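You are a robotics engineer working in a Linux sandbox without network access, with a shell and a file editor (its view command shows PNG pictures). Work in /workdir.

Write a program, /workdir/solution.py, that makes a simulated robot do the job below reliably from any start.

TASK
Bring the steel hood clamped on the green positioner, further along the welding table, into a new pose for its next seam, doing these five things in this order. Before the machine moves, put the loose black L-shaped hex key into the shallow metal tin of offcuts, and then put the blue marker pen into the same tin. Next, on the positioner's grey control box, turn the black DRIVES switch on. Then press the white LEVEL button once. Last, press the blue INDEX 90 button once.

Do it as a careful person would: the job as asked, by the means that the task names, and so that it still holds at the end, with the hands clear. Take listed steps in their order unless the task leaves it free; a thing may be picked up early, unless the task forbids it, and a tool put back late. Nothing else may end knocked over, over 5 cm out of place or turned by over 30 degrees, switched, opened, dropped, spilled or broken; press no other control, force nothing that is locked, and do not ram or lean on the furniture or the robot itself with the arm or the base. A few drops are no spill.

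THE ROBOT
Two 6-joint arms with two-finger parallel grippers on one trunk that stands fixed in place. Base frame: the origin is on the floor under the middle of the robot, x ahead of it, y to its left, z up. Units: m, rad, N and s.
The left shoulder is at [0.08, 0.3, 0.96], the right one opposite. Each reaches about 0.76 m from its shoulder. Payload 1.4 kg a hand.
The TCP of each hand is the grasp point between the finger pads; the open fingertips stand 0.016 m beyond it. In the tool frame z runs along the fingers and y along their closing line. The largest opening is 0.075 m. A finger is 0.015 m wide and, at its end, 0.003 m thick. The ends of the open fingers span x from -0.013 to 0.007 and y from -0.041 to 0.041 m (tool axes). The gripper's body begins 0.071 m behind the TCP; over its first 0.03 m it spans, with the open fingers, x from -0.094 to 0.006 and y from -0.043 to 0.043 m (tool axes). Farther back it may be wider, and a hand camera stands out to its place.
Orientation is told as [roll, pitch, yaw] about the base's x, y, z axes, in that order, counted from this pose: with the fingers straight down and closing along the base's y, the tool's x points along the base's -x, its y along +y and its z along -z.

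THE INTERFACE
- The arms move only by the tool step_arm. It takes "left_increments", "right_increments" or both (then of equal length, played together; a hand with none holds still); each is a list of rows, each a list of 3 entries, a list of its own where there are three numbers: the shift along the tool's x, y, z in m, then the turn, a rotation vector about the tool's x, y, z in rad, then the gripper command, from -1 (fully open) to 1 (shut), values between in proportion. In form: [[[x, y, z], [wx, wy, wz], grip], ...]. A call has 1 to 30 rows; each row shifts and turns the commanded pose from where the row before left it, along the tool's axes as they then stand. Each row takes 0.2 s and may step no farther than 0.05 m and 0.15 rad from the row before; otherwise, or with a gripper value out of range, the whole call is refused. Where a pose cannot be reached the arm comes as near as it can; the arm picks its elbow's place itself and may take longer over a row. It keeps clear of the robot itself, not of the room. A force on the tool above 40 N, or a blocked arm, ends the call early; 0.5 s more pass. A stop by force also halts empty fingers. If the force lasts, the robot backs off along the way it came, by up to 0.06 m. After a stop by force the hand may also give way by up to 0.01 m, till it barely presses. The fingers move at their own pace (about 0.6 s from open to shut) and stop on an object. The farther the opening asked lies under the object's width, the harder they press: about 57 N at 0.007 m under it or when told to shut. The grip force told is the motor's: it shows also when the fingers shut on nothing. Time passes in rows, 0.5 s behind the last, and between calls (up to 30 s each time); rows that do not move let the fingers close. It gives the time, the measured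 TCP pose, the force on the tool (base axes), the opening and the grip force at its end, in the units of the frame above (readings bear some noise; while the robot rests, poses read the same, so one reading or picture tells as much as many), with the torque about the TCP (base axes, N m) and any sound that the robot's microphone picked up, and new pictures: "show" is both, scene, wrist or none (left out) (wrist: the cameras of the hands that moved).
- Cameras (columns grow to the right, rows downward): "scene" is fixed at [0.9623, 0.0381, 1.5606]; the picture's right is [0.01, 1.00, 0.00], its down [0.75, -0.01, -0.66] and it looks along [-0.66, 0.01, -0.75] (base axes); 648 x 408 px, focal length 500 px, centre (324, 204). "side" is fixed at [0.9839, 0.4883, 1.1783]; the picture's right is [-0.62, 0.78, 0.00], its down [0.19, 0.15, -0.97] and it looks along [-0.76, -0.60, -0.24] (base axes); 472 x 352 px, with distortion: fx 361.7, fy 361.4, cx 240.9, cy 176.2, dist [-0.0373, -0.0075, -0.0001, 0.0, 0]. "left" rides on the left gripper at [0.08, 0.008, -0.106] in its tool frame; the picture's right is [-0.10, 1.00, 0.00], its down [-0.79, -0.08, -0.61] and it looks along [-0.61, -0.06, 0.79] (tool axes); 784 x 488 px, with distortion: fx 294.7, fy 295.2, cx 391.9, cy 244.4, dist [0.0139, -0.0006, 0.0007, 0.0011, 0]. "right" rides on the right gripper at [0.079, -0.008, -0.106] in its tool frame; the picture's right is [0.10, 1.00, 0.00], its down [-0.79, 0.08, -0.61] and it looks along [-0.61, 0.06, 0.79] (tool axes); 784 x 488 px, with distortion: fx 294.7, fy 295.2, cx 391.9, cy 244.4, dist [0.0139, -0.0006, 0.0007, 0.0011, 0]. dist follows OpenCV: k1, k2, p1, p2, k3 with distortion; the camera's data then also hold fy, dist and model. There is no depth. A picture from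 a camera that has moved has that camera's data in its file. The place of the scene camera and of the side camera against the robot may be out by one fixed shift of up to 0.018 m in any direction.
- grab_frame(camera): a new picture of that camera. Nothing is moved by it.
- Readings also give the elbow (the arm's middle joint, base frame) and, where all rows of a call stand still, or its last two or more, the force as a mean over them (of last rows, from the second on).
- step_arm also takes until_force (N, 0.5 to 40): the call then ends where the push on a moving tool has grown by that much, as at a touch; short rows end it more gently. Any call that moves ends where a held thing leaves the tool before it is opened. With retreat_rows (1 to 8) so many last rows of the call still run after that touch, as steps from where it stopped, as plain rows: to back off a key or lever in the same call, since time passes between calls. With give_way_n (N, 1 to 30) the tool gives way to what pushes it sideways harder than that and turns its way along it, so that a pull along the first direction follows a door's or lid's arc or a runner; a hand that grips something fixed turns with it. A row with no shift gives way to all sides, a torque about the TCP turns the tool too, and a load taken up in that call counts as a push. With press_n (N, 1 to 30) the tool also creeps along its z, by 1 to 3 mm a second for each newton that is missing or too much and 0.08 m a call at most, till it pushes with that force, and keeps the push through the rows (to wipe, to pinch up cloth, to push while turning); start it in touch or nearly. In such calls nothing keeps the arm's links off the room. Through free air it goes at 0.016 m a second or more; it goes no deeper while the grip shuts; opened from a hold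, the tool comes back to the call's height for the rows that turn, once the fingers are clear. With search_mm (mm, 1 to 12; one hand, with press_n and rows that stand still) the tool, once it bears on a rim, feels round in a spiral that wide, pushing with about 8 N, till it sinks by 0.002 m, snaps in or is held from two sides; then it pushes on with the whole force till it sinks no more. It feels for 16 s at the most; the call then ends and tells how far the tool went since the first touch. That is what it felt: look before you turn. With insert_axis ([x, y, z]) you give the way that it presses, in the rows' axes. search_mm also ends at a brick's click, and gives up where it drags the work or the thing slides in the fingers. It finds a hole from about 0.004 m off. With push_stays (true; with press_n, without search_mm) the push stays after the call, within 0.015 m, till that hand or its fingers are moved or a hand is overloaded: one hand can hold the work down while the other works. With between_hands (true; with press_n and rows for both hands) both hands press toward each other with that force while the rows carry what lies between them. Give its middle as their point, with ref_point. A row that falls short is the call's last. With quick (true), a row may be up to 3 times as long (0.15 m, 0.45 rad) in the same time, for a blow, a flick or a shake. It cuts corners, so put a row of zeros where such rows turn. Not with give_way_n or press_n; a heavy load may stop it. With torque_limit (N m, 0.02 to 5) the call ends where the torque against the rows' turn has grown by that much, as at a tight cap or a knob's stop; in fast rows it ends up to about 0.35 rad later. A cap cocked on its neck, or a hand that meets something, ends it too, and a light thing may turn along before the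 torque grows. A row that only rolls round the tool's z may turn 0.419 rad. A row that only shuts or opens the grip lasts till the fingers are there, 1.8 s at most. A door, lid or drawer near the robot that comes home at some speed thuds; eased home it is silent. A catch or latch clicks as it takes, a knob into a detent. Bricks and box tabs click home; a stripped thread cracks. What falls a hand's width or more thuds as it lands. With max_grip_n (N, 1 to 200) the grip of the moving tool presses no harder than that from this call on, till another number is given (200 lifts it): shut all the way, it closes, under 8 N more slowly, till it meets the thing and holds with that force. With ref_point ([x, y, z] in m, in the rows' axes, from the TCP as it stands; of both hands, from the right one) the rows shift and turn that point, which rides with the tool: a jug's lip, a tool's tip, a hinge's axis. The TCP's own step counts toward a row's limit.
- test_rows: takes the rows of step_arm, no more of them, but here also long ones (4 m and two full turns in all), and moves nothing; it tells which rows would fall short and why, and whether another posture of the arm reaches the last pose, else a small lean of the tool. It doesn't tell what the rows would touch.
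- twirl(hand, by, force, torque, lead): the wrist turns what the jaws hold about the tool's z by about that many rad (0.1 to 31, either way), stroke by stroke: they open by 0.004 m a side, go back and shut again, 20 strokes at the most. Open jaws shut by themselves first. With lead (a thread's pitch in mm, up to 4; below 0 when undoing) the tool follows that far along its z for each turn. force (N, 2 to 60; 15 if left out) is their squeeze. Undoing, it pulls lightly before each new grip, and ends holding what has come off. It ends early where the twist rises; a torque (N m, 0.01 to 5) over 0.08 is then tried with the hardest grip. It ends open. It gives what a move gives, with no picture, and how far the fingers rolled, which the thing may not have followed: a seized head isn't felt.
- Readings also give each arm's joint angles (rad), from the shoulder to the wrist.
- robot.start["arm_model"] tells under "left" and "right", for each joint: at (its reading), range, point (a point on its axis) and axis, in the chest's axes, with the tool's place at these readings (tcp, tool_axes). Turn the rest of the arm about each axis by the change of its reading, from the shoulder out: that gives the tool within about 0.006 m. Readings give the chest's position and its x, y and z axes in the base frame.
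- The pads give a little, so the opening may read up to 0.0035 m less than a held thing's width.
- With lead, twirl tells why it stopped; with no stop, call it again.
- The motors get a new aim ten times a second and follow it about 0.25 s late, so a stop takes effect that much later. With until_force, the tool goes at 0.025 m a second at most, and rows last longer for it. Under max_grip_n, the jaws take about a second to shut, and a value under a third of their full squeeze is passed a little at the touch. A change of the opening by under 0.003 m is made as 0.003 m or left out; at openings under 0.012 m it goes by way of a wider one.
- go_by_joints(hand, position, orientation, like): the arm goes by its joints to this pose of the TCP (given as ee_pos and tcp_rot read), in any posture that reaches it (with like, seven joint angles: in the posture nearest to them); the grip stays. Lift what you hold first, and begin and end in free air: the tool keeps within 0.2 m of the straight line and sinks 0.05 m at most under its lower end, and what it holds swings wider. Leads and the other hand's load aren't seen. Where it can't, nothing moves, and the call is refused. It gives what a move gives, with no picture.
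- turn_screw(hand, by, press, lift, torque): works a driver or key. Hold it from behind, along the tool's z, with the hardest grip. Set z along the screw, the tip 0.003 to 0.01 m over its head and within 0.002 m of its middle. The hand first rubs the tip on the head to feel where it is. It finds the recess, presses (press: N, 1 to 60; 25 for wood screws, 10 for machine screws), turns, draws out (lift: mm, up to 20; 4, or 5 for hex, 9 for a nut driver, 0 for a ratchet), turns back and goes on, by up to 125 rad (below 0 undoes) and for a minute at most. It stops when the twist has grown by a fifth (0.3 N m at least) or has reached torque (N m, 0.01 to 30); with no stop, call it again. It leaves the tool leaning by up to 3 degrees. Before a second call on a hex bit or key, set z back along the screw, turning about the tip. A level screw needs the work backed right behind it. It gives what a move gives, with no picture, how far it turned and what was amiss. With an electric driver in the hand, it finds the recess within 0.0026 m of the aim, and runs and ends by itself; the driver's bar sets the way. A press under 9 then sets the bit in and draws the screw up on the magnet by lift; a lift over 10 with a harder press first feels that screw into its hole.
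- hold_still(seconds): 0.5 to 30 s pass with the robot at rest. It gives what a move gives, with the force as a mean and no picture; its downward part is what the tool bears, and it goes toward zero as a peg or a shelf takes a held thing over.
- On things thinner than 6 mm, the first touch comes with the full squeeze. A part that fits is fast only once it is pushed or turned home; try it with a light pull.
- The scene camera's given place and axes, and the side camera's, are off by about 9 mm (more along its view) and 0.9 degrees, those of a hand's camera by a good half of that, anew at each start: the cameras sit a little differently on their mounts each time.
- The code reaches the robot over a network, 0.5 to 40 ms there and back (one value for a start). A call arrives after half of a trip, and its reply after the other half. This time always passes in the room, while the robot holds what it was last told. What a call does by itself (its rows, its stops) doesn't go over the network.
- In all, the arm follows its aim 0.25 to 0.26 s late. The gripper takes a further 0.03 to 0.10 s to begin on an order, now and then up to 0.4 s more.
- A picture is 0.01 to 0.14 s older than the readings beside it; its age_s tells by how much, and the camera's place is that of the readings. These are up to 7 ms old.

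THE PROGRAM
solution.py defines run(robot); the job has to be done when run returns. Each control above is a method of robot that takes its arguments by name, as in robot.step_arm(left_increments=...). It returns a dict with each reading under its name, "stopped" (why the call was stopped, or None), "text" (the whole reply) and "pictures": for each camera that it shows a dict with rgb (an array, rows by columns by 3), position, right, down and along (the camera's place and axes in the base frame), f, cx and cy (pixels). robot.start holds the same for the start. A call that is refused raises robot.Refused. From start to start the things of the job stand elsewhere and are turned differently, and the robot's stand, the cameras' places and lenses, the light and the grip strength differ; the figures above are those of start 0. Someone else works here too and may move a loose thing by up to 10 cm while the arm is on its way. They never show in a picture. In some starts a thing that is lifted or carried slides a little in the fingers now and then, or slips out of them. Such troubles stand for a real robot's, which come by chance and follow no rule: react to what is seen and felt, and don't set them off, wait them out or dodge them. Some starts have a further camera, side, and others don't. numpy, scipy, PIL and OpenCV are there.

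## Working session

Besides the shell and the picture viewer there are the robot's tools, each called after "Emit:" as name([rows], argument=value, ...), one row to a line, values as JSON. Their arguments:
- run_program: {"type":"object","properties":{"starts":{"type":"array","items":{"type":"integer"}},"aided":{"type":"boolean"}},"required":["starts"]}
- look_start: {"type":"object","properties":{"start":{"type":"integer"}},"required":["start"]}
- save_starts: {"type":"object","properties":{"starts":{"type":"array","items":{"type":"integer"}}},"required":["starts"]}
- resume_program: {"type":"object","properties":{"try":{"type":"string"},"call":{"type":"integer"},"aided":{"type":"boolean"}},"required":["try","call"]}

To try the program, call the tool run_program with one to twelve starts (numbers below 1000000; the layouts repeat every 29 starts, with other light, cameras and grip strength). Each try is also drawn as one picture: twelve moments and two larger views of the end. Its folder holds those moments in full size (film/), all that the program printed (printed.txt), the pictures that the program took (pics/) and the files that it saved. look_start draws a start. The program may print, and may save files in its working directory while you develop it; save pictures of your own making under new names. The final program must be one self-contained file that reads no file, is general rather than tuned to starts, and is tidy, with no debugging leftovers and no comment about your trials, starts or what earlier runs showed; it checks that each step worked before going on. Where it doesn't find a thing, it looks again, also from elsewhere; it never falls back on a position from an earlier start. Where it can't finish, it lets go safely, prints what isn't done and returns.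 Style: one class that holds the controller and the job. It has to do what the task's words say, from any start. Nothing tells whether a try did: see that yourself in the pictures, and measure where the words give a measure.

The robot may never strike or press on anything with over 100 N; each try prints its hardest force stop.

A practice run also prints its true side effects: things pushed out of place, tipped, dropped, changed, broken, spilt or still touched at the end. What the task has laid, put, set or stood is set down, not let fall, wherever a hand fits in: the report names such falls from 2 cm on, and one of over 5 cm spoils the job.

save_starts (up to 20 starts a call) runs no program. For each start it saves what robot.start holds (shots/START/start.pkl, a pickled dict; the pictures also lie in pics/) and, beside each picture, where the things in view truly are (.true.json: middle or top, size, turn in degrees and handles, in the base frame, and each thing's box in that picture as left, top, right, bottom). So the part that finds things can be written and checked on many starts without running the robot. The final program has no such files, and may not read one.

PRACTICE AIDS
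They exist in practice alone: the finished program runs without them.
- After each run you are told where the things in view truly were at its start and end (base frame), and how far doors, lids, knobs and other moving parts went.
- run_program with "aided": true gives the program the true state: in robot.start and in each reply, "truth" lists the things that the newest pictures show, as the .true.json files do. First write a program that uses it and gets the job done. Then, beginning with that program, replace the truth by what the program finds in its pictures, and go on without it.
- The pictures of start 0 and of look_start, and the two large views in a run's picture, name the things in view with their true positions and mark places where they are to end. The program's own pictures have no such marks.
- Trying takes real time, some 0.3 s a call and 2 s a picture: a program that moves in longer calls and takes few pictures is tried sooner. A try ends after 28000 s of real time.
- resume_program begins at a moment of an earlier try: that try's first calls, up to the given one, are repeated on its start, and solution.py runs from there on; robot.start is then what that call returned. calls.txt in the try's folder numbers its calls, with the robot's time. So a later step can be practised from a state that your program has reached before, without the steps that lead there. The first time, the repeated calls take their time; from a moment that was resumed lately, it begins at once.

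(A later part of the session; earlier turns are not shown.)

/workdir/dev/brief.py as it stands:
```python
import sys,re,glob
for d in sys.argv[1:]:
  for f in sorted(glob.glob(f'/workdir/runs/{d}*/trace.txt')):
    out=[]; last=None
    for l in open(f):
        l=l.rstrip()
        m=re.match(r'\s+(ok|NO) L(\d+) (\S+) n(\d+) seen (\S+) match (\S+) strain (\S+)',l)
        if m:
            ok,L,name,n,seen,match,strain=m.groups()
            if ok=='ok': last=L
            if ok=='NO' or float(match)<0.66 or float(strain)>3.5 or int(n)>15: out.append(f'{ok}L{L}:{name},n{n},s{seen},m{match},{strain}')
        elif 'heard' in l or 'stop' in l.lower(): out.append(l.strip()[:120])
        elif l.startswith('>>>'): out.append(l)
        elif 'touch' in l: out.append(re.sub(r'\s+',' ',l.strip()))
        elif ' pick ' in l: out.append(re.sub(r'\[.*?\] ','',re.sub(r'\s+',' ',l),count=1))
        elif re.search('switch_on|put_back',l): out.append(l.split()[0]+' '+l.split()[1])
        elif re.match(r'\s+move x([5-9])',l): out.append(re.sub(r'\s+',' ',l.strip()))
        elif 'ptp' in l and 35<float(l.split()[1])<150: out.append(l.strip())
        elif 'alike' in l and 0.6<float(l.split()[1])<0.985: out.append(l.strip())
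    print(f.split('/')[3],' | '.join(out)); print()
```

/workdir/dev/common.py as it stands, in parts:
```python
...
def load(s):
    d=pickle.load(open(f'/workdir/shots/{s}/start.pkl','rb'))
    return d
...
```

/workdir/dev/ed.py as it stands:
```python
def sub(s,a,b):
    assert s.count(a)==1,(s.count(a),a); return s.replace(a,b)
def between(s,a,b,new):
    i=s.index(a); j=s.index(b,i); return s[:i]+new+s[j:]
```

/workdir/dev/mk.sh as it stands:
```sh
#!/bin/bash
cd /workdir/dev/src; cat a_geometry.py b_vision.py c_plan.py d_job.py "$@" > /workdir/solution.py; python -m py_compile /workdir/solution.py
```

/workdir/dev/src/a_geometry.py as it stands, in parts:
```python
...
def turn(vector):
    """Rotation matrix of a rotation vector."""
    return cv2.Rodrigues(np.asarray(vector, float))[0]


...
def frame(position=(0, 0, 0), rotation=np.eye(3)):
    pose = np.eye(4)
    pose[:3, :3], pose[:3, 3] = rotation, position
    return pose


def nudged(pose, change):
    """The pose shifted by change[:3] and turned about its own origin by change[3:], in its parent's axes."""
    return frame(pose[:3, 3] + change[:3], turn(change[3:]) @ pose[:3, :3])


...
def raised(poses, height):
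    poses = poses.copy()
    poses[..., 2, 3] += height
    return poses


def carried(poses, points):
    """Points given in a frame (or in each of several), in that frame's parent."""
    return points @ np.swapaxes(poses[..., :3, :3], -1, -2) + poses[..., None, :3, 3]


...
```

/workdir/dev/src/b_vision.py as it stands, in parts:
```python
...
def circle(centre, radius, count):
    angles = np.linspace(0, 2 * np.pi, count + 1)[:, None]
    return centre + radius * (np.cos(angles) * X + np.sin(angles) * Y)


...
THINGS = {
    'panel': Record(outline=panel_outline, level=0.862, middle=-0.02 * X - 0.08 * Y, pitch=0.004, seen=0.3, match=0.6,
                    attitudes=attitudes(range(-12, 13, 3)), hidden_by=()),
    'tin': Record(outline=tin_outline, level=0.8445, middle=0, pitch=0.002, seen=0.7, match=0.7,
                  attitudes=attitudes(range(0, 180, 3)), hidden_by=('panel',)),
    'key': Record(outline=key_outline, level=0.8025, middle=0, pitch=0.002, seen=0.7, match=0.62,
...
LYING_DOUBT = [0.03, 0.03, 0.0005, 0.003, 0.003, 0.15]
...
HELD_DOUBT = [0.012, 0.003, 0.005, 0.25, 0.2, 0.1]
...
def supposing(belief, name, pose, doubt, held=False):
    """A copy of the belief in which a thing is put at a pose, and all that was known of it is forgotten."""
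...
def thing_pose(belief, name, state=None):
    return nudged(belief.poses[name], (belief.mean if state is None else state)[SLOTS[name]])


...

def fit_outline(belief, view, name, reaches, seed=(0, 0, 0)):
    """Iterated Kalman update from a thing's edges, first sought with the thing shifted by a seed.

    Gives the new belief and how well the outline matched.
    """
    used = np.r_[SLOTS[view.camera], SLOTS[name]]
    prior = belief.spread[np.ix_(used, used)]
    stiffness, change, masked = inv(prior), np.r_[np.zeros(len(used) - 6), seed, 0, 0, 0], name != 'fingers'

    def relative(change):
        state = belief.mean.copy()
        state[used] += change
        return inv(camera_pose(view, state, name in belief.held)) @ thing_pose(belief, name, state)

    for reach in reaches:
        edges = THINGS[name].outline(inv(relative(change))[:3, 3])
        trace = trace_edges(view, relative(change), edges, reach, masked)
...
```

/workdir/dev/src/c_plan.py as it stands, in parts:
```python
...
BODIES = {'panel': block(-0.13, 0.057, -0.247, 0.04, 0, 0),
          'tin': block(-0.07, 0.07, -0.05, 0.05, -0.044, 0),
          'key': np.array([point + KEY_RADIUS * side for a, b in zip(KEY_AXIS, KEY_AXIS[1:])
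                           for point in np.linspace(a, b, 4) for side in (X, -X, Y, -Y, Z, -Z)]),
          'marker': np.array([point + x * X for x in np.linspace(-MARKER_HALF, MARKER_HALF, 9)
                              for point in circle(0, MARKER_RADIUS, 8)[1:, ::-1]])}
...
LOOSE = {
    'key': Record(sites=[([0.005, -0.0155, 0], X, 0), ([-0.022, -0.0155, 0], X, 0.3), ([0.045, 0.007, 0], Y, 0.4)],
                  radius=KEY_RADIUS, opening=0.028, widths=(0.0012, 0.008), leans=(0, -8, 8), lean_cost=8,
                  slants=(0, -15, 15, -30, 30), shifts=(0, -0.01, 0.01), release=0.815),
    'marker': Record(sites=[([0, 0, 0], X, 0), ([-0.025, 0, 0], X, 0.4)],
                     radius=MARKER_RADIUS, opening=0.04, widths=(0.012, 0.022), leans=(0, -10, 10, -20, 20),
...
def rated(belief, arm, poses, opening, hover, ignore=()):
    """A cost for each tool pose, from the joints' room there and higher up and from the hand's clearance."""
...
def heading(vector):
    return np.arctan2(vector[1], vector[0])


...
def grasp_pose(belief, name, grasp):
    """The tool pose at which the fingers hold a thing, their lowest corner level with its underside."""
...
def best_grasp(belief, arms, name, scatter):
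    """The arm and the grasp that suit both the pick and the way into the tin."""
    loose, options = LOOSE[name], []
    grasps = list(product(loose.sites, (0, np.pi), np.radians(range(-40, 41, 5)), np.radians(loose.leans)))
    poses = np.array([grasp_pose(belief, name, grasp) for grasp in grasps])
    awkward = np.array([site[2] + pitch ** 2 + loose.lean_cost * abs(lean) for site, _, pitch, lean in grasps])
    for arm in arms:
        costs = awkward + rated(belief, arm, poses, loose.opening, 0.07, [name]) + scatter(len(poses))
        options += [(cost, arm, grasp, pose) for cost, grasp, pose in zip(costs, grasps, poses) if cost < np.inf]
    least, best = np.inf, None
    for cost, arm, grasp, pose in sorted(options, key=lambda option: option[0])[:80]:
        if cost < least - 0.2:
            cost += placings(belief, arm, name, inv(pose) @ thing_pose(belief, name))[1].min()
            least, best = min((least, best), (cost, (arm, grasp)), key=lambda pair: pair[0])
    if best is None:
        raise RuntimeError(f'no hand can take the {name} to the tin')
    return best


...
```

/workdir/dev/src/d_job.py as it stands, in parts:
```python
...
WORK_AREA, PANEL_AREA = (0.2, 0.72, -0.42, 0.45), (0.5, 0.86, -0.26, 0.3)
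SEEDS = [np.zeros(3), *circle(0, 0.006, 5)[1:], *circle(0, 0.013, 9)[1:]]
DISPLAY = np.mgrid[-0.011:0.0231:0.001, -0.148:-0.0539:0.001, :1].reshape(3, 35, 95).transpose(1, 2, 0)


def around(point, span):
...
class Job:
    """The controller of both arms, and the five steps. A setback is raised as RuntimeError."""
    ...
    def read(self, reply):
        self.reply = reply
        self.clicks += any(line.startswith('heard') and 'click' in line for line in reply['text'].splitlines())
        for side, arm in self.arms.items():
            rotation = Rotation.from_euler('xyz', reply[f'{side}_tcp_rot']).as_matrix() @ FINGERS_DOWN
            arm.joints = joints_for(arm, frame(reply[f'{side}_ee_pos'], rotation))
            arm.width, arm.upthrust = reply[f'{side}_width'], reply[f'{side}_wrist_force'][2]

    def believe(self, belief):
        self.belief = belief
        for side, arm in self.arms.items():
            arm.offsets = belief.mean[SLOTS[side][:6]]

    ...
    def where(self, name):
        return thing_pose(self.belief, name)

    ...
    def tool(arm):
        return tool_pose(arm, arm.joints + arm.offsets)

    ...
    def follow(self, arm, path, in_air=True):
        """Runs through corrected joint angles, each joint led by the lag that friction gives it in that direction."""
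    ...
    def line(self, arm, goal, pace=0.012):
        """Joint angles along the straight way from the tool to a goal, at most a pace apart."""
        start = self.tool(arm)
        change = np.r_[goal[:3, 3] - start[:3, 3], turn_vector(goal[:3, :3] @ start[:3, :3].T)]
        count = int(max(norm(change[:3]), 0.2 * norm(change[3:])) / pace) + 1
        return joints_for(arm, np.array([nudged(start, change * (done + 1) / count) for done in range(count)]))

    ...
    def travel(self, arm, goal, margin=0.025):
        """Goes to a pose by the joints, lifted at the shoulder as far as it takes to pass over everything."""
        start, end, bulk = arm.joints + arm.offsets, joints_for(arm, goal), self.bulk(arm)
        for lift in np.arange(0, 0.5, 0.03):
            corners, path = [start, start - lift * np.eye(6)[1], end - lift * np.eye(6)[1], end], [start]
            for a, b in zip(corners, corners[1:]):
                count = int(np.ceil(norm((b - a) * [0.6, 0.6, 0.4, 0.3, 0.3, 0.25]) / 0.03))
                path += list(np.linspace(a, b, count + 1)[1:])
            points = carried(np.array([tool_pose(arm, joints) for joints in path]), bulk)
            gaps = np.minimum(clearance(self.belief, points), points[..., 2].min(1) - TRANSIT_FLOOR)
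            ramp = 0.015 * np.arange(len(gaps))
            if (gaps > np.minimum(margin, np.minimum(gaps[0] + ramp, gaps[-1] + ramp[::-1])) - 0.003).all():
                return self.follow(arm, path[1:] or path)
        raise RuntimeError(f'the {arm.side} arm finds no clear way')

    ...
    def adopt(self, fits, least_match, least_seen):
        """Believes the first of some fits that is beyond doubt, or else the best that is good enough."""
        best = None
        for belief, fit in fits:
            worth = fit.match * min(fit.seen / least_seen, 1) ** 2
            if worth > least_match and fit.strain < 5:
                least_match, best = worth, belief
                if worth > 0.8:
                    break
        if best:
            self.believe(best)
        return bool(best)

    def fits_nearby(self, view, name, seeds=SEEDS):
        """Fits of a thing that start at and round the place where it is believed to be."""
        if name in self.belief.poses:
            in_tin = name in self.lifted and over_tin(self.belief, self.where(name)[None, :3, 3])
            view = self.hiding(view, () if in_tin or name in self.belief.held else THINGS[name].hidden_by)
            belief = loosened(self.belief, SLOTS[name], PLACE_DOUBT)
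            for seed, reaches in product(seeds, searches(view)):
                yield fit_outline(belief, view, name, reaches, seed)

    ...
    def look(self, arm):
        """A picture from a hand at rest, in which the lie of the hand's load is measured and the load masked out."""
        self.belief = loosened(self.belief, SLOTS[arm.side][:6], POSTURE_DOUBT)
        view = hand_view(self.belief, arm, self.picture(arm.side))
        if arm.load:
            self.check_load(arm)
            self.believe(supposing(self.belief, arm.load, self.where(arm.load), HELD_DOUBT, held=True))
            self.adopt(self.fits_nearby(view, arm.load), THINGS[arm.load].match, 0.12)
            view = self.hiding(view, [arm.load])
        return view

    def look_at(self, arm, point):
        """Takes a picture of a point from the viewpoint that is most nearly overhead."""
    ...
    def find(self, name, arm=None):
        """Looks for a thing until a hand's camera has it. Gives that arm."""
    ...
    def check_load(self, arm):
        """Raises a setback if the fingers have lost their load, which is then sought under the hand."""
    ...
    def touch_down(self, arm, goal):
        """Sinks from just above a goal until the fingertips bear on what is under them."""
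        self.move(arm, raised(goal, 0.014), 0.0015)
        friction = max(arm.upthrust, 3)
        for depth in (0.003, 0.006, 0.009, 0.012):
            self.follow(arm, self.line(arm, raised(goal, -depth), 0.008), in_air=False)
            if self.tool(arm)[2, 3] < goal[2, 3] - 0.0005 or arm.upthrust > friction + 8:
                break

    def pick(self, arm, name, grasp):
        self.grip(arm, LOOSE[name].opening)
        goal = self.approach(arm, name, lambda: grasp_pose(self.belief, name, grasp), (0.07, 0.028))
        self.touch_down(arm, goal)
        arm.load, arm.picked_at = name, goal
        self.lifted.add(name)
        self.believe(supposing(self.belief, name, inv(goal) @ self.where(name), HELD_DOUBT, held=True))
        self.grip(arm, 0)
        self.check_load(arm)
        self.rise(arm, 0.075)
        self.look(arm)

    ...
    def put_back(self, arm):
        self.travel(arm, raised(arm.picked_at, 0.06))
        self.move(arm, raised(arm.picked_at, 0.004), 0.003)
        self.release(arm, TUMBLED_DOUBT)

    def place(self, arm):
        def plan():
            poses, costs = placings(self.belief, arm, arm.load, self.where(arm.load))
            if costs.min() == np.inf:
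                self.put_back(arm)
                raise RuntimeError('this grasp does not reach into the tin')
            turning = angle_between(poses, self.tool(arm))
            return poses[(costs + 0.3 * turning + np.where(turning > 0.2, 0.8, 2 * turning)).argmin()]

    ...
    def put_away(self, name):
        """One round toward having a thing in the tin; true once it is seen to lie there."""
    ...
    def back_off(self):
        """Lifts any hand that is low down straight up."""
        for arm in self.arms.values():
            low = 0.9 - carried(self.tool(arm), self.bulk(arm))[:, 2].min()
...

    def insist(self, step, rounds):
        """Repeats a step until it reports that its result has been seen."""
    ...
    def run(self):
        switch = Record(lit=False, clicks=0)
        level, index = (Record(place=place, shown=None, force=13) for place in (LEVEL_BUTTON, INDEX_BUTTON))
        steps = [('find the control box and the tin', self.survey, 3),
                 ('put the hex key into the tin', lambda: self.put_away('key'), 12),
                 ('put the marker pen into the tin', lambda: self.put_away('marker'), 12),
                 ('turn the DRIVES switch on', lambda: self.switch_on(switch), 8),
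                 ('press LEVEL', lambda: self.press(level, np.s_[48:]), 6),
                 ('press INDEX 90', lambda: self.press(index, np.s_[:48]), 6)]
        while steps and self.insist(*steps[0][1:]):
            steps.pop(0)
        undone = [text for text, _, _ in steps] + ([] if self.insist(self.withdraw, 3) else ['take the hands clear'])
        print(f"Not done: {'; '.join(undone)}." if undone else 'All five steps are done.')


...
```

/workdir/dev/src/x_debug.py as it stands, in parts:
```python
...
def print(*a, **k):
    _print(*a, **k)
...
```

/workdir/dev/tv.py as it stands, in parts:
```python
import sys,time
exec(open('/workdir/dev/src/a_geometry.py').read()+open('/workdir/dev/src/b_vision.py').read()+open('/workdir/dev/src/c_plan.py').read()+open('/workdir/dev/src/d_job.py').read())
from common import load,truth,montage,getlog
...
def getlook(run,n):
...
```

Emit:
run_program(starts=[30,40], aided=true)

```text
start 30: the program ran to its end; ended at 182 s after 92 calls; force stops 0; side effects: none; picture: runs/023_start30/film.png
truly, at the start (base frame, m): hex key middle [0.47, -0.211, 0.802], turned 138.0 degrees; offcut tin middle [0.326, 0.066, 0.822], turned -118.0 degrees; marker pen middle [0.472, 0.18, 0.809], turned -72.0 degrees; drives switch middle [0.676, -0.036, 0.875], turned to 0.0 degrees (shut 0.0, open 90.0); LEVEL button middle [0.596, -0.027, 0.871], slid to -0.0 (shut 0.0, open 0.004); INDEX 90 button middle [0.596, -0.12, 0.871], slid to -0.0 (shut 0.0, open 0.004); TURN button middle [0.596, -0.257, 0.871], slid to -0.0 (shut 0.0, open 0.004); pliers middle [0.602, 0.333, 0.808], turned 12.0 degrees; TILT - button middle [0.596, -0.213, 0.871], slid to -0.0 (shut 0.0, open 0.004); steel offcut middle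 [0.318, 0.1, 0.807], turned -125.0 degrees; steel offcut middle [0.356, 0.083, 0.807], turned -128.0 degrees; TILT + button middle [0.596, -0.166, 0.871], slid to -0.0 (shut 0.0, open 0.004); steel offcut middle [0.296, 0.049, 0.807], turned -138.0 degrees; red emergency stop button middle [0.687, -0.242, 0.893], slid to 0.0 (shut 0.0, open 0.008); WELD POS button middle [0.596, -0.073, 0.871], slid to -0.0 (shut 0.0, open 0.004); wire brush middle [0.7, 0.45, 0.82], turned 3.0 degrees
truly, at the end (base frame, m): hex key middle [0.33, 0.064, 0.807], turned -121.0 degrees; offcut tin middle [0.326, 0.066, 0.822], turned -118.0 degrees; marker pen middle [0.338, 0.062, 0.82], turned -95.0 degrees; drives switch middle [0.676, -0.036, 0.875], turned to 0.0 degrees (shut 0.0, open 90.0); LEVEL button middle [0.596, -0.027, 0.871], slid to -0.0 (shut 0.0, open 0.004); INDEX 90 button middle [0.596, -0.12, 0.871], slid to -0.0 (shut 0.0, open 0.004); steel offcut middle [0.318, 0.1, 0.807], turned -125.0 degrees; pliers middle [0.602, 0.333, 0.808], turned 12.0 degrees; steel offcut middle [0.356, 0.083, 0.807], turned -128.0 degrees; TURN button middle [0.596, -0.257, 0.871], slid to -0.0 (shut 0.0, open 0.004); steel offcut middle [0.296, 0.049, 0.807], turned -138.0 degrees; TILT - button middle [0.596, -0.213, 0.871], slid to -0.0 (shut 0.0, open 0.004); steel offcut middle [0.334, 0.032, 0.807], turned -94.0 degrees
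truly, parts that move: drives switch turns from 0 (shut) to 90 (open) degrees: 0 at the start, 0 to 0 on the way, 0 at the end; LEVEL button slides from 0 (shut) to 4 (open) mm: -0 at the start, -0 to -0 on the way, -0 at the end; INDEX 90 button slides from 0 (shut) to 4 (open) mm: -0 at the start, -0 to -0 on the way, -0 at the end; TURN button slides from 0 (shut) to 4 (open) mm: -0 at the start, -0 to -0 on the way, -0 at the end; TILT - button slides from 0 (shut) to 4 (open) mm: -0 at the start, -0 to -0 on the way, -0 at the end; TILT + button slides from 0 (shut) to 4 (open) mm: -0 at the start, -0 to -0 on the way, -0 at the end; red emergency stop button slides from 0 (shut) to 8 (open) mm: 0 at the start, 0 to 0 on the way, 0 at the end; WELD POS button slides from 0 (shut) to 4 (open) mm: -0 at the start, -0 to -0 on the way, -0 at the end
Setback: the marker is not where it was.
All five steps are done.

start 40: the program ran to its end; ended at 154 s after 78 calls; force stops 0; side effects: none; picture: runs/023_start40/film.png
truly, at the start (base frame, m): hex key middle [0.317, -0.229, 0.802], turned 108.0 degrees; offcut tin middle [0.389, 0.017, 0.822], turned -131.0 degrees; marker pen middle [0.405, 0.242, 0.809], turned 4.0 degrees; drives switch middle [0.676, -0.086, 0.875], turned to 0.0 degrees (shut 0.0, open 90.0); LEVEL button middle [0.596, -0.077, 0.871], slid to -0.0 (shut 0.0, open 0.004); INDEX 90 button middle [0.596, -0.17, 0.871], slid to -0.0 (shut 0.0, open 0.004); TURN button middle [0.596, -0.307, 0.871], slid to -0.0 (shut 0.0, open 0.004); TILT - button middle [0.596, -0.262, 0.871], slid to -0.0 (shut 0.0, open 0.004); pliers middle [0.602, 0.283, 0.808], turned 12.0 degrees; TILT + button middle [0.596, -0.216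, 0.871], slid to -0.0 (shut 0.0, open 0.004); steel offcut middle [0.388, 0.052, 0.807], turned -138.0 degrees; WELD POS button middle [0.596, -0.123, 0.871], slid to -0.0 (shut 0.0, open 0.004); steel offcut middle [0.422, 0.027, 0.807], turned -141.0 degrees; red emergency stop button middle [0.687, -0.292, 0.893], slid to 0.0 (shut 0.0, open 0.008); steel offcut middle [0.39, -0.018, 0.807], turned -107.0 degrees; steel offcut middle [0.356, 0.007, 0.807], turned -151.0 degrees
truly, at the end (base frame, m): hex key middle [0.387, 0.019, 0.81], turned 46.0 degrees; offcut tin middle [0.389, 0.017, 0.822], turned -131.0 degrees; marker pen middle [0.393, 0.014, 0.823], turned 18.0 degrees; drives switch middle [0.676, -0.086, 0.875], turned to 0.0 degrees (shut 0.0, open 90.0); LEVEL button middle [0.596, -0.077, 0.871], slid to -0.0 (shut 0.0, open 0.004); INDEX 90 button middle [0.596, -0.17, 0.871], slid to -0.0 (shut 0.0, open 0.004); TURN button middle [0.596, -0.307, 0.871], slid to -0.0 (shut 0.0, open 0.004); pliers middle [0.602, 0.283, 0.808], turned 12.0 degrees; TILT - button middle [0.596, -0.262, 0.871], slid to -0.0 (shut 0.0, open 0.004); copper gas nozzle middle [0.618, 0.607, 0.817], turned -135.0 degrees; TILT + button middle [0.596, -0.216, 0.871], slid to -0.0 (shut 0.0, open 0.004); steel offcut middle [0.388, 0.052, 0.807], turned -138.0 degrees
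truly, parts that move: drives switch turns from 0 (shut) to 90 (open) degrees: 0 at the start, 0 to 0 on the way, 0 at the end; LEVEL button slides from 0 (shut) to 4 (open) mm: -0 at the start, -0 to -0 on the way, -0 at the end; INDEX 90 button slides from 0 (shut) to 4 (open) mm: -0 at the start, -0 to -0 on the way, -0 at the end; TURN button slides from 0 (shut) to 4 (open) mm: -0 at the start, -0 to -0 on the way, -0 at the end; TILT - button slides from 0 (shut) to 4 (open) mm: -0 at the start, -0 to -0 on the way, -0 at the end; TILT + button slides from 0 (shut) to 4 (open) mm: -0 at the start, -0 to -0 on the way, -0 at the end; WELD POS button slides from 0 (shut) to 4 (open) mm: -0 at the start, -0 to -0 on the way, -0 at the end; red emergency stop button slides from 0 (shut) to 8 (open) mm: 0 at the start, 0 to 0 on the way, 0 at the end
All five steps are done.
```

```bash
cd /workdir; python dev/brief.py 023 | sed 's/| touch[^|]*//g' | sed 's/| >>> Setback: the right[^|]*//g'; grep -h "grip 0.000" runs/023*/trace.txt
```

```text
023_start30 NOL9:key,n5,s1.00,m0.21,0.2 | NOL10:key,n5,s1.00,m0.19,0.5 | NOL12:key,n5,s1.00,m0.21,0.3 | 83.9 pick right key [180. 10. 0.] | 137.8 pick left marker [0. 5. 0.] | NOL23:marker,n15,s1.00,m0.00,0.0 | NOL23:marker,n5,s0.54,m0.79,0.8 | >>> Setback: the marker is not where it was. | NOL24:marker,n15,s1.00,m0.00,0.0 | NOL24:marker,n1,s1.00,m0.00,0.0 | 151.8 pick left marker [ 0. 10. 0.] | >>> All five steps are done.

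023_start40 56.4 pick right key [0. 5. 0.] | 108.3 pick left marker [0. 5. 0.] | >>> All five steps are done.

   grip 0.000 -> 0.0046 7.3 50.8
   grip 0.000 -> 0.0156 3.0 51.0
   grip 0.000 -> 0.0045 12.5 49.7
   grip 0.000 -> 0.0157 3.8 49.8
```

```bash
cd /workdir/dev; cat > src/e_grasp.py <<'E'

def run(robot):
    job = Job(robot); job.insist(job.survey, 3); log = []
    for pitch in [30, 10, 30, 20, 0, 30, 15, 25, 5, 30, 10, 20, 35, 5, 25, 15]:
        try:
            job.back_off()
            if any(a.load for a in job.arms.values()):
                for a in job.arms.values(): job.check_load(a)
        except RuntimeError: pass
        try:
            arm = job.find('key', job.arms['right'])
            opts = [(LOOSE['key'].sites[0], flip, np.radians(pitch), 0) for flip in (0, np.pi)]
            poses = np.array([grasp_pose(job.belief, 'key', g) for g in opts])
            c = rated(job.belief, arm, poses, 0.028, 0.07, ['key'])
            if c.min() == np.inf: log.append('%d:-' % pitch); continue
            state = 'pick'
            job.pick(arm, 'key', opts[c.argmin()])
            state = 'carry'; home = job.tool(arm)
            for k in range(2):
                job.follow(arm, [arm.joints + arm.offsets + np.array([0.04, -0.015, 0, 0, 0, 0.1]) * i * (1 if arm.joints[5] < 0 else [1, 1, 1, 1, 1, -1]) for i in range(1, 7)])
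                job.travel(arm, home)
            job.look(arm)
            state = 'back'
            job.put_back(arm); log.append('%d/%d:ok' % (pitch, c.argmin()))
            job.believe(supposing(job.belief, 'key', frame([*job.where('key')[:2, 3], 0.8025], turn(heading(job.where('key')[:3, 0]) * Z) @ turn(np.pi * X * (job.where('key')[2, 2] < 0))), LYING_DOUBT))
        except RuntimeError as e:
            log.append('%d:%s:%s' % (pitch, state, 'LEFT' if 'left the tool' in str(e) else str(e)[:60]))
    print(' '.join(log))
E
sed -i 's/\* (1 if arm.joints\[5\] < 0 else \[1, 1, 1, 1, 1, -1\])/* np.array([1, 1, 1, 1, 1, 1 if arm.joints[5] < 0 else -1])/' src/e_grasp.py
python - <<'E'
from ed import *
p='src/d_job.py'; s=open(p).read()
s=sub(s,"self.line(arm, raised(goal, -depth), 0.008)","self.line(arm, raised(goal, -depth), 0.003)")
open(p,'w').write(s)
E
./mk.sh x_debug.py e_grasp.py
```

```text
(no output)
```

Emit:
run_program(starts=[30,40], aided=true)

```text
start 30: the program ran to its end; ended at 603 s after 422 calls; force stops 0; side effects: none; picture: runs/024_start30/film.png
truly, at the start (base frame, m): hex key middle [0.47, -0.211, 0.802], turned 138.0 degrees; offcut tin middle [0.326, 0.066, 0.822], turned -118.0 degrees; marker pen middle [0.472, 0.18, 0.809], turned -72.0 degrees; drives switch middle [0.676, -0.036, 0.875], turned to 0.0 degrees (shut 0.0, open 90.0); LEVEL button middle [0.596, -0.027, 0.871], slid to -0.0 (shut 0.0, open 0.004); INDEX 90 button middle [0.596, -0.12, 0.871], slid to -0.0 (shut 0.0, open 0.004); TURN button middle [0.596, -0.257, 0.871], slid to -0.0 (shut 0.0, open 0.004); pliers middle [0.602, 0.333, 0.808], turned 12.0 degrees; TILT - button middle [0.596, -0.213, 0.871], slid to -0.0 (shut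 0.0, open 0.004); steel offcut middle [0.318, 0.1, 0.807], turned -125.0 degrees; steel offcut middle [0.356, 0.083, 0.807], turned -128.0 degrees; TILT + button middle [0.596, -0.166, 0.871], slid to -0.0 (shut 0.0, open 0.004); steel offcut middle [0.296, 0.049, 0.807], turned -138.0 degrees; red emergency stop button middle [0.687, -0.242, 0.893], slid to 0.0 (shut 0.0, open 0.008); WELD POS button middle [0.596, -0.073, 0.871], slid to -0.0 (shut 0.0, open 0.004); wire brush middle [0.7, 0.45, 0.82], turned 3.0 degrees
truly, at the end (base frame, m): hex key middle [0.445, -0.237, 0.802], turned 160.0 degrees; offcut tin middle [0.326, 0.066, 0.822], turned -118.0 degrees; marker pen middle [0.472, 0.18, 0.809], turned -72.0 degrees; drives switch middle [0.676, -0.036, 0.875], turned to 0.0 degrees (shut 0.0, open 90.0); LEVEL button middle [0.596, -0.027, 0.871], slid to -0.0 (shut 0.0, open 0.004); INDEX 90 button middle [0.596, -0.12, 0.871], slid to -0.0 (shut 0.0, open 0.004); TILT - button middle [0.596, -0.213, 0.871], slid to -0.0 (shut 0.0, open 0.004); TURN button middle [0.596, -0.257, 0.871], slid to -0.0 (shut 0.0, open 0.004); TILT + button middle [0.596, -0.166, 0.871], slid to -0.0 (shut 0.0, open 0.004); WELD POS button middle [0.596, -0.073, 0.871], slid to -0.0 (shut 0.0, open 0.004); red emergency stop button middle [0.687, -0.242, 0.893], slid to 0.0 (shut 0.0, open 0.008); steel offcut middle [0.334, 0.032, 0.807], turned -95.0 degrees; steel offcut middle [0.296, 0.049, 0.807], turned -138.0 degrees; steel offcut middle [0.356, 0.083, 0.807], turned -128.0 degrees; steel offcut middle [0.318, 0.1, 0.807], turned -125.0 degrees; pliers middle [0.602, 0.333, 0.808], turned 12.0 degrees
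truly, parts that move: drives switch turns from 0 (shut) to 90 (open) degrees: 0 at the start, 0 to 0 on the way, 0 at the end; LEVEL button slides from 0 (shut) to 4 (open) mm: -0 at the start, -0 to -0 on the way, -0 at the end; INDEX 90 button slides from 0 (shut) to 4 (open) mm: -0 at the start, -0 to -0 on the way, -0 at the end; TURN button slides from 0 (shut) to 4 (open) mm: -0 at the start, -0 to -0 on the way, -0 at the end; TILT - button slides from 0 (shut) to 4 (open) mm: -0 at the start, -0 to -0 on the way, -0 at the end; TILT + button slides from 0 (shut) to 4 (open) mm: -0 at the start, -0 to -0 on the way, -0 at the end; red emergency stop button slides from 0 (shut) to 8 (open) mm: 0 at the start, 0 to 0 on the way, 0 at the end; WELD POS button slides from 0 (shut) to 4 (open) mm: -0 at the start, -0 to -0 on the way, -0 at the end
30/1:ok 10:pick:LEFT 30/1:ok 20/1:ok 0/1:ok 30/1:ok 15/1:ok 25/1:ok 5/1:ok 30/1:ok 10/1:ok 20/1:ok 35/1:ok 5/1:ok 25/1:ok 15/1:ok

start 40: the program ran to its end; ended at 112 s after 61 calls; force stops 0; side effects: hex key is still touched; picture: runs/024_start40/film.png
truly, at the start (base frame, m): hex key middle [0.317, -0.229, 0.802], turned 108.0 degrees; offcut tin middle [0.389, 0.017, 0.822], turned -131.0 degrees; marker pen middle [0.405, 0.242, 0.809], turned 4.0 degrees; drives switch middle [0.676, -0.086, 0.875], turned to 0.0 degrees (shut 0.0, open 90.0); LEVEL button middle [0.596, -0.077, 0.871], slid to -0.0 (shut 0.0, open 0.004); INDEX 90 button middle [0.596, -0.17, 0.871], slid to -0.0 (shut 0.0, open 0.004); TURN button middle [0.596, -0.307, 0.871], slid to -0.0 (shut 0.0, open 0.004); TILT - button middle [0.596, -0.262, 0.871], slid to -0.0 (shut 0.0, open 0.004); pliers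 middle [0.602, 0.283, 0.808], turned 12.0 degrees; TILT + button middle [0.596, -0.216, 0.871], slid to -0.0 (shut 0.0, open 0.004); steel offcut middle [0.388, 0.052, 0.807], turned -138.0 degrees; WELD POS button middle [0.596, -0.123, 0.871], slid to -0.0 (shut 0.0, open 0.004); steel offcut middle [0.422, 0.027, 0.807], turned -141.0 degrees; red emergency stop button middle [0.687, -0.292, 0.893], slid to 0.0 (shut 0.0, open 0.008); steel offcut middle [0.39, -0.018, 0.807], turned -107.0 degrees; steel offcut middle [0.356, 0.007, 0.807], turned -151.0 degrees
truly, at the end (base frame, m): hex key middle [0.089, -0.025, 0.94], turned -173.0 degrees; offcut tin middle [0.389, 0.017, 0.822], turned -131.0 degrees; marker pen middle [0.405, 0.242, 0.809], turned 4.0 degrees; drives switch middle [0.676, -0.086, 0.875], turned to 0.0 degrees (shut 0.0, open 90.0); LEVEL button middle [0.596, -0.077, 0.871], slid to -0.0 (shut 0.0, open 0.004); INDEX 90 button middle [0.596, -0.17, 0.871], slid to -0.0 (shut 0.0, open 0.004); steel offcut middle [0.356, 0.007, 0.807], turned -151.0 degrees; steel offcut middle [0.39, -0.018, 0.807], turned -107.0 degrees; steel offcut middle [0.388, 0.052, 0.807], turned -138.0 degrees; steel offcut middle [0.422, 0.027, 0.807], turned -141.0 degrees; pliers middle [0.602, 0.283, 0.808], turned 12.0 degrees
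truly, parts that move: drives switch turns from 0 (shut) to 90 (open) degrees: 0 at the start, 0 to 0 on the way, 0 at the end; LEVEL button slides from 0 (shut) to 4 (open) mm: -0 at the start, -0 to -0 on the way, -0 at the end; INDEX 90 button slides from 0 (shut) to 4 (open) mm: -0 at the start, -0 to -0 on the way, -0 at the end; TURN button slides from 0 (shut) to 4 (open) mm: -0 at the start, -0 to -0 on the way, -0 at the end; TILT - button slides from 0 (shut) to 4 (open) mm: -0 at the start, -0 to -0 on the way, -0 at the end; TILT + button slides from 0 (shut) to 4 (open) mm: -0 at the start, -0 to -0 on the way, -0 at the end; WELD POS button slides from 0 (shut) to 4 (open) mm: -0 at the start, -0 to -0 on the way, -0 at the end; red emergency stop button slides from 0 (shut) to 8 (open) mm: 0 at the start, 0 to 0 on the way, 0 at the end
30:pick:the key lies otherwise than planned for 10:back:the right arm finds no clear way 30:back:the right arm stopped early (out of reach) 20:back:the right arm stopped early (out of reach) 0:back:the right arm stopped early (out of reach) 30:back:the right arm stopped early (out of reach) 15:back:the right arm stopped early (out of reach) 25:back:the right arm stopped early (out of reach) 5:back:the right arm stopped early (out of reach) 30:back:the right arm stopped early (out of reach) 10:back:the right arm stopped early (out of reach) 20:back:the right arm stopped early (out of reach) 35:back:the right arm stopped early (out of reach) 5:back:the right arm stopped early (out of reach) 25:back:the right arm stopped early (out of reach) 15:back:the right arm stopped early (out of reach)
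```

```bash
cd /workdir/dev; python - <<'E'
from ed import *
p='src/c_plan.py'; s=open(p).read()
s=sub(s,"site[2] + pitch ** 2 + loose.lean_cost * abs(lean) for site, _, pitch, lean in grasps])","site[2] + 2 * pitch ** 2 + loose.lean_cost * abs(lean) for site, _, pitch, lean in grasps])")
open(p,'w').write(s)
p='src/b_vision.py'; s=open(p).read()
s=sub(s,"def fit_outline(belief, view, name, reaches, seed=(0, 0, 0)):","def fit_outline(belief, view, name, reaches, seed=(0,)):")
s=sub(s,"first sought with the thing shifted by a seed.","first sought with the thing's pose changed by a seed.")
s=sub(s,"""    stiffness, change, masked = inv(prior), np.r_[np.zeros(len(used) - 6), seed, 0, 0, 0], name != 'fingers'
""","""    stiffness, change, masked = inv(prior), np.pad(seed, (len(used) - 6, 6 - len(seed))), name != 'fingers'
""")
s=sub(s,"seed=(0,)","seed=(0.0,)")
open(p,'w').write(s)
p='src/d_job.py'; s=open(p).read()
s=sub(s,"""SEEDS = [np.zeros(3), *circle(0, 0.006, 5)[1:], *circle(0, 0.013, 9)[1:]]
""","""SEEDS = [np.zeros(3), *circle(0, 0.006, 5)[1:], *circle(0, 0.013, 9)[1:]]
SLIDES = sorted(([shift, 0, 0, 0, swing] for shift, swing in product(0.009 * np.arange(-3, 4), 0.2 * np.arange(-2, 3))),
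                key=lambda slide: norm(np.divide(slide, HELD_DOUBT[:5])))
""")
s=sub(s,"self.fits_nearby(view, arm.load), THINGS","self.fits_nearby(view, arm.load, SLIDES), THINGS")
s=sub(s,"for lift in np.arange(0, 0.5, 0.03):","for slope, lift in product((0.015, 0.004), np.arange(0, 0.5, 0.03)):")
s=sub(s,"ramp = 0.015 * np.arange(len(gaps))","ramp = slope * np.arange(len(gaps))")
s=sub(s,"arm.load, arm.picked_at = name, goal","arm.load, arm.picked_at, arm.attempts = name, goal, 0")
s=sub(s,"""                self.put_back(arm)
                raise RuntimeError('this grasp does not reach into the tin')""","""                raise RuntimeError('this grasp does not reach into the tin')""")
s=sub(s,"""            self.check_load(arm)
            self.find('tin', arm)
""","""            self.check_load(arm)
            arm.attempts += 1
            if arm.attempts > 2:
                self.put_back(arm)
                return False
            self.find('tin', arm)
""")
s=s.replace("lambda: self.put_away('key'), 12)","lambda: self.put_away('key'), 16)").replace("lambda: self.put_away('marker'), 12)","lambda: self.put_away('marker'), 16)")
open(p,'w').write(s)
E
cat > t21.py <<'E'
from tv import *
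import re,os
rng=np.random.default_rng(1)
class J(Job):
    def __init__(s): s.arms={}; s.lifted={'key','marker'}
res={}
for d in sorted(glob.glob('/workdir/runs/02[01]*')):
    run=os.path.basename(d)
    for l in open(d+'/trace.txt'):
        m=re.match(r'\s+ok L(\d+) (key|marker)\(held\) n',l)
        if not m: continue
        n,name=int(m.group(1)),m.group(2); L=getlook(run,n)
        j=J(); P=thing_pose(L.belief,name); j.belief=supposing(L.belief,name,P,HELD_DOUBT,held=True)
        j.adopt(j.fits_nearby(L.view,name,SEEDS),.5,.12); P=j.where(name); body=carried(P,BODIES[name])
        for kind,(sh,sw) in [('none',(0,0)),('shift',(rng.choice([-1,1])*rng.uniform(.005,.025),0)),('swing',(0,rng.choice([-1,1])*rng.uniform(.1,.45))),('both',(rng.uniform(-.02,.02),rng.uniform(-.35,.35)))]:
            Q=nudged(P,np.r_[sh*P[:3,0],0,sw,0])
            for tag,seeds in (('old',SEEDS),('new',SLIDES)):
                j.belief=supposing(L.belief,name,Q,HELD_DOUBT,held=True); ok=j.adopt(j.fits_nearby(L.view,name,seeds),THINGS[name].match,.12)
                res.setdefault((name,kind,tag),[]).append(1e3*norm(carried(j.where(name),BODIES[name])-body,axis=1).max())
for k,v in sorted(res.items()): print(k,len(v),np.percentile(v,[50,75,90,100]).round(1),(np.array(v)>8).sum())
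E
time python t21.py
```

```text
('key', 'both', 'new') 35 [ 6.   9.8 14.8 22.1] 11
('key', 'both', 'old') 35 [ 6.6 10.8 19.6 22.4] 13
('key', 'none', 'new') 35 [ 0.8  2.6  3.8 21.9] 3
('key', 'none', 'old') 35 [ 0.7  1.8  3.6 11.1] 1
('key', 'shift', 'new') 35 [ 3.9  5.8  8.7 11.9] 5
('key', 'shift', 'old') 35 [ 5.3  9.8 22.  25. ] 12
('key', 'swing', 'new') 35 [ 8.5 10.8 13.4 19.3] 20
('key', 'swing', 'old') 35 [ 9.  11.1 13.4 19.2] 22
('marker', 'both', 'new') 36 [ 0.3  0.5  0.6 14.8] 1
('marker', 'both', 'old') 36 [ 0.4  0.6 27.5 33. ] 7
('marker', 'none', 'new') 36 [ 0.3  0.4  0.5 14.8] 1
('marker', 'none', 'old') 36 [0.3 0.4 0.5 1.1] 0
('marker', 'shift', 'new') 36 [ 0.4  0.5  0.8 19.7] 2
('marker', 'shift', 'old') 36 [ 0.4  1.8 20.7 24. ] 8
('marker', 'swing', 'new') 36 [ 0.3  0.5  0.7 15.1] 1
('marker', 'swing', 'old') 36 [ 0.4  1.  25.2 28.5] 8
real	0m59.202s
user	0m59.009s
sys	0m0.243s
```

```bash
cd /workdir/dev; cat > t22.py <<'E'
from tv import *
import re,os
rng=np.random.default_rng(1)
class J(Job):
    def __init__(s): s.arms={}; s.lifted={'key','marker'}
data=[]
for d in sorted(glob.glob('/workdir/runs/02[01]*')+glob.glob('/workdir/runs/019*')):
    run=os.path.basename(d)
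    for l in open(d+'/trace.txt'):
        m=re.match(r'\s+(?:ok|NO) L(\d+) (key|marker)\(held\) n',l)
        if not m: continue
        n,name=int(m.group(1)),m.group(2); L=getlook(run,n)
        j=J(); P=thing_pose(L.belief,name); j.belief=supposing(L.belief,name,P,HELD_DOUBT,held=True)
        j.adopt(j.fits_nearby(L.view,name,SEEDS[:1]),.5,.12); P=j.where(name); body=carried(P,BODIES[name])
        for kind,(sh,sw) in [('none',(0,0)),('both',(rng.uniform(-.022,.022),rng.uniform(-.35,.35)))]:
            Q=nudged(P,np.r_[sh*P[:3,0],0,sw,0]); j.belief=supposing(L.belief,name,Q,HELD_DOUBT,held=True)
            err=lambda B:1e3*norm(carried(thing_pose(B,name),BODIES[name])-body,axis=1).max()
            data.append((name,kind,err(j.belief),[(f.match*min(f.seen/.12,1)**2,f.strain,err(B)) for B,f in j.fits_nearby(L.view,name,SLIDES)],run,n))
pickle.dump(data,open('held.pkl','wb'))
E
python t22.py; cat > t23.py <<'E'
import pickle,numpy as np
data=pickle.load(open('held.pkl','rb'))
for pen in (0,.02,.05,.1):
  for thr in (0,-.08):
    res={}
    for name,kind,e0,fits,run,n in data:
        least={'key':.62,'marker':.55}[name]+thr; e=e0
        for w,s,err in fits:
            w-=pen*s*s
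            if w>least and s<5:
                least,e=w,err
                if w>.8: break
        res.setdefault((name,kind),[]).append(e)
    print(pen,thr,[(k,len(v),int((np.array(v)>(12 if k[0]=='key' else 6)).sum())) for k,v in sorted(res.items())])
for name,kind,e0,fits,run,n in data:
    b=max(fits)
    if kind=='none' and b[2]>8 and b[0]>.55: print(name,run,n,np.round(b,2),np.round(fits[0],2))
E
python t23.py
```

```text
0 0 [(('key', 'both'), 54, 11), (('key', 'none'), 54, 6), (('marker', 'both'), 54, 3), (('marker', 'none'), 54, 2)]
0 -0.08 [(('key', 'both'), 54, 9), (('key', 'none'), 54, 6), (('marker', 'both'), 54, 3), (('marker', 'none'), 54, 2)]
0.02 0 [(('key', 'both'), 54, 12), (('key', 'none'), 54, 1), (('marker', 'both'), 54, 5), (('marker', 'none'), 54, 0)]
0.02 -0.08 [(('key', 'both'), 54, 9), (('key', 'none'), 54, 2), (('marker', 'both'), 54, 3), (('marker', 'none'), 54, 0)]
0.05 0 [(('key', 'both'), 54, 14), (('key', 'none'), 54, 1), (('marker', 'both'), 54, 3), (('marker', 'none'), 54, 0)]
0.05 -0.08 [(('key', 'both'), 54, 11), (('key', 'none'), 54, 1), (('marker', 'both'), 54, 3), (('marker', 'none'), 54, 0)]
0.1 0 [(('key', 'both'), 54, 20), (('key', 'none'), 54, 0), (('marker', 'both'), 54, 23), (('marker', 'none'), 54, 0)]
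0.1 -0.08 [(('key', 'both'), 54, 16), (('key', 'none'), 54, 0), (('marker', 'both'), 54, 12), (('marker', 'none'), 54, 0)]
key 019_start12 12 [ 0.77  1.04 10.28] [ 0.59  2.13 20.75]
key 019_start12 13 [ 0.64  1.29 14.11] [0.62 0.04 0.27]
key 019_start15 13 [ 0.7   2.79 29.52] [ 0.68  1.35 11.03]
key 020_start16 13 [ 0.63  1.89 18.44] [0.61 0.55 4.77]
key 020_start16 14 [ 0.8   1.26 11.49] [ 0.79  1.19 11.13]
key 020_start18 15 [ 0.96  2.25 19.3 ] [0.48 0.69 7.77]
marker 020_start19 21 [ 0.73  2.01 14.78] [0.69 0.05 0.14]
marker 020_start19 22 [ 0.7   2.03 15.  ] [0.65 0.06 0.15]
key 020_start20 12 [ 0.68  1.33 13.77] [0.67 0.28 2.73]
key 020_start20 13 [ 0.71  2.24 21.87] [0.61 0.11 0.67]
```

```bash
cd /workdir/dev; python - <<'E'
from ed import *
p='src/d_job.py'; s=open(p).read()
s=between(s,'''        """Believes the first of some fits''',"    def fits_nearby",'''        """Believes the first of some fits that is beyond doubt, or else the likeliest that is good enough."""
        best, best_rank = None, -np.inf
        for belief, fit in fits:
            worth = fit.match * min(fit.seen / least_seen, 1) ** 2
            if worth > least_match and fit.strain < 5:
                rank = worth - 0.04 * fit.strain ** 2
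                if worth > 0.8 or rank > best_rank:
                    best, best_rank = belief, rank
                if worth > 0.8:
                    break
        if best:
            self.believe(best)
        return bool(best)

''')
s=sub(s,"THINGS[arm.load].match, 0.12)","THINGS[arm.load].match - 0.07, 0.12)")
open(p,'w').write(s)
E
./mk.sh x_debug.py; awk 'length>120{print FILENAME": "FNR}' src/[abcd]_*.py; python -m pyflakes ../solution.py 2>&1 | head
```

```text
python3.13: No module named pyflakes
```

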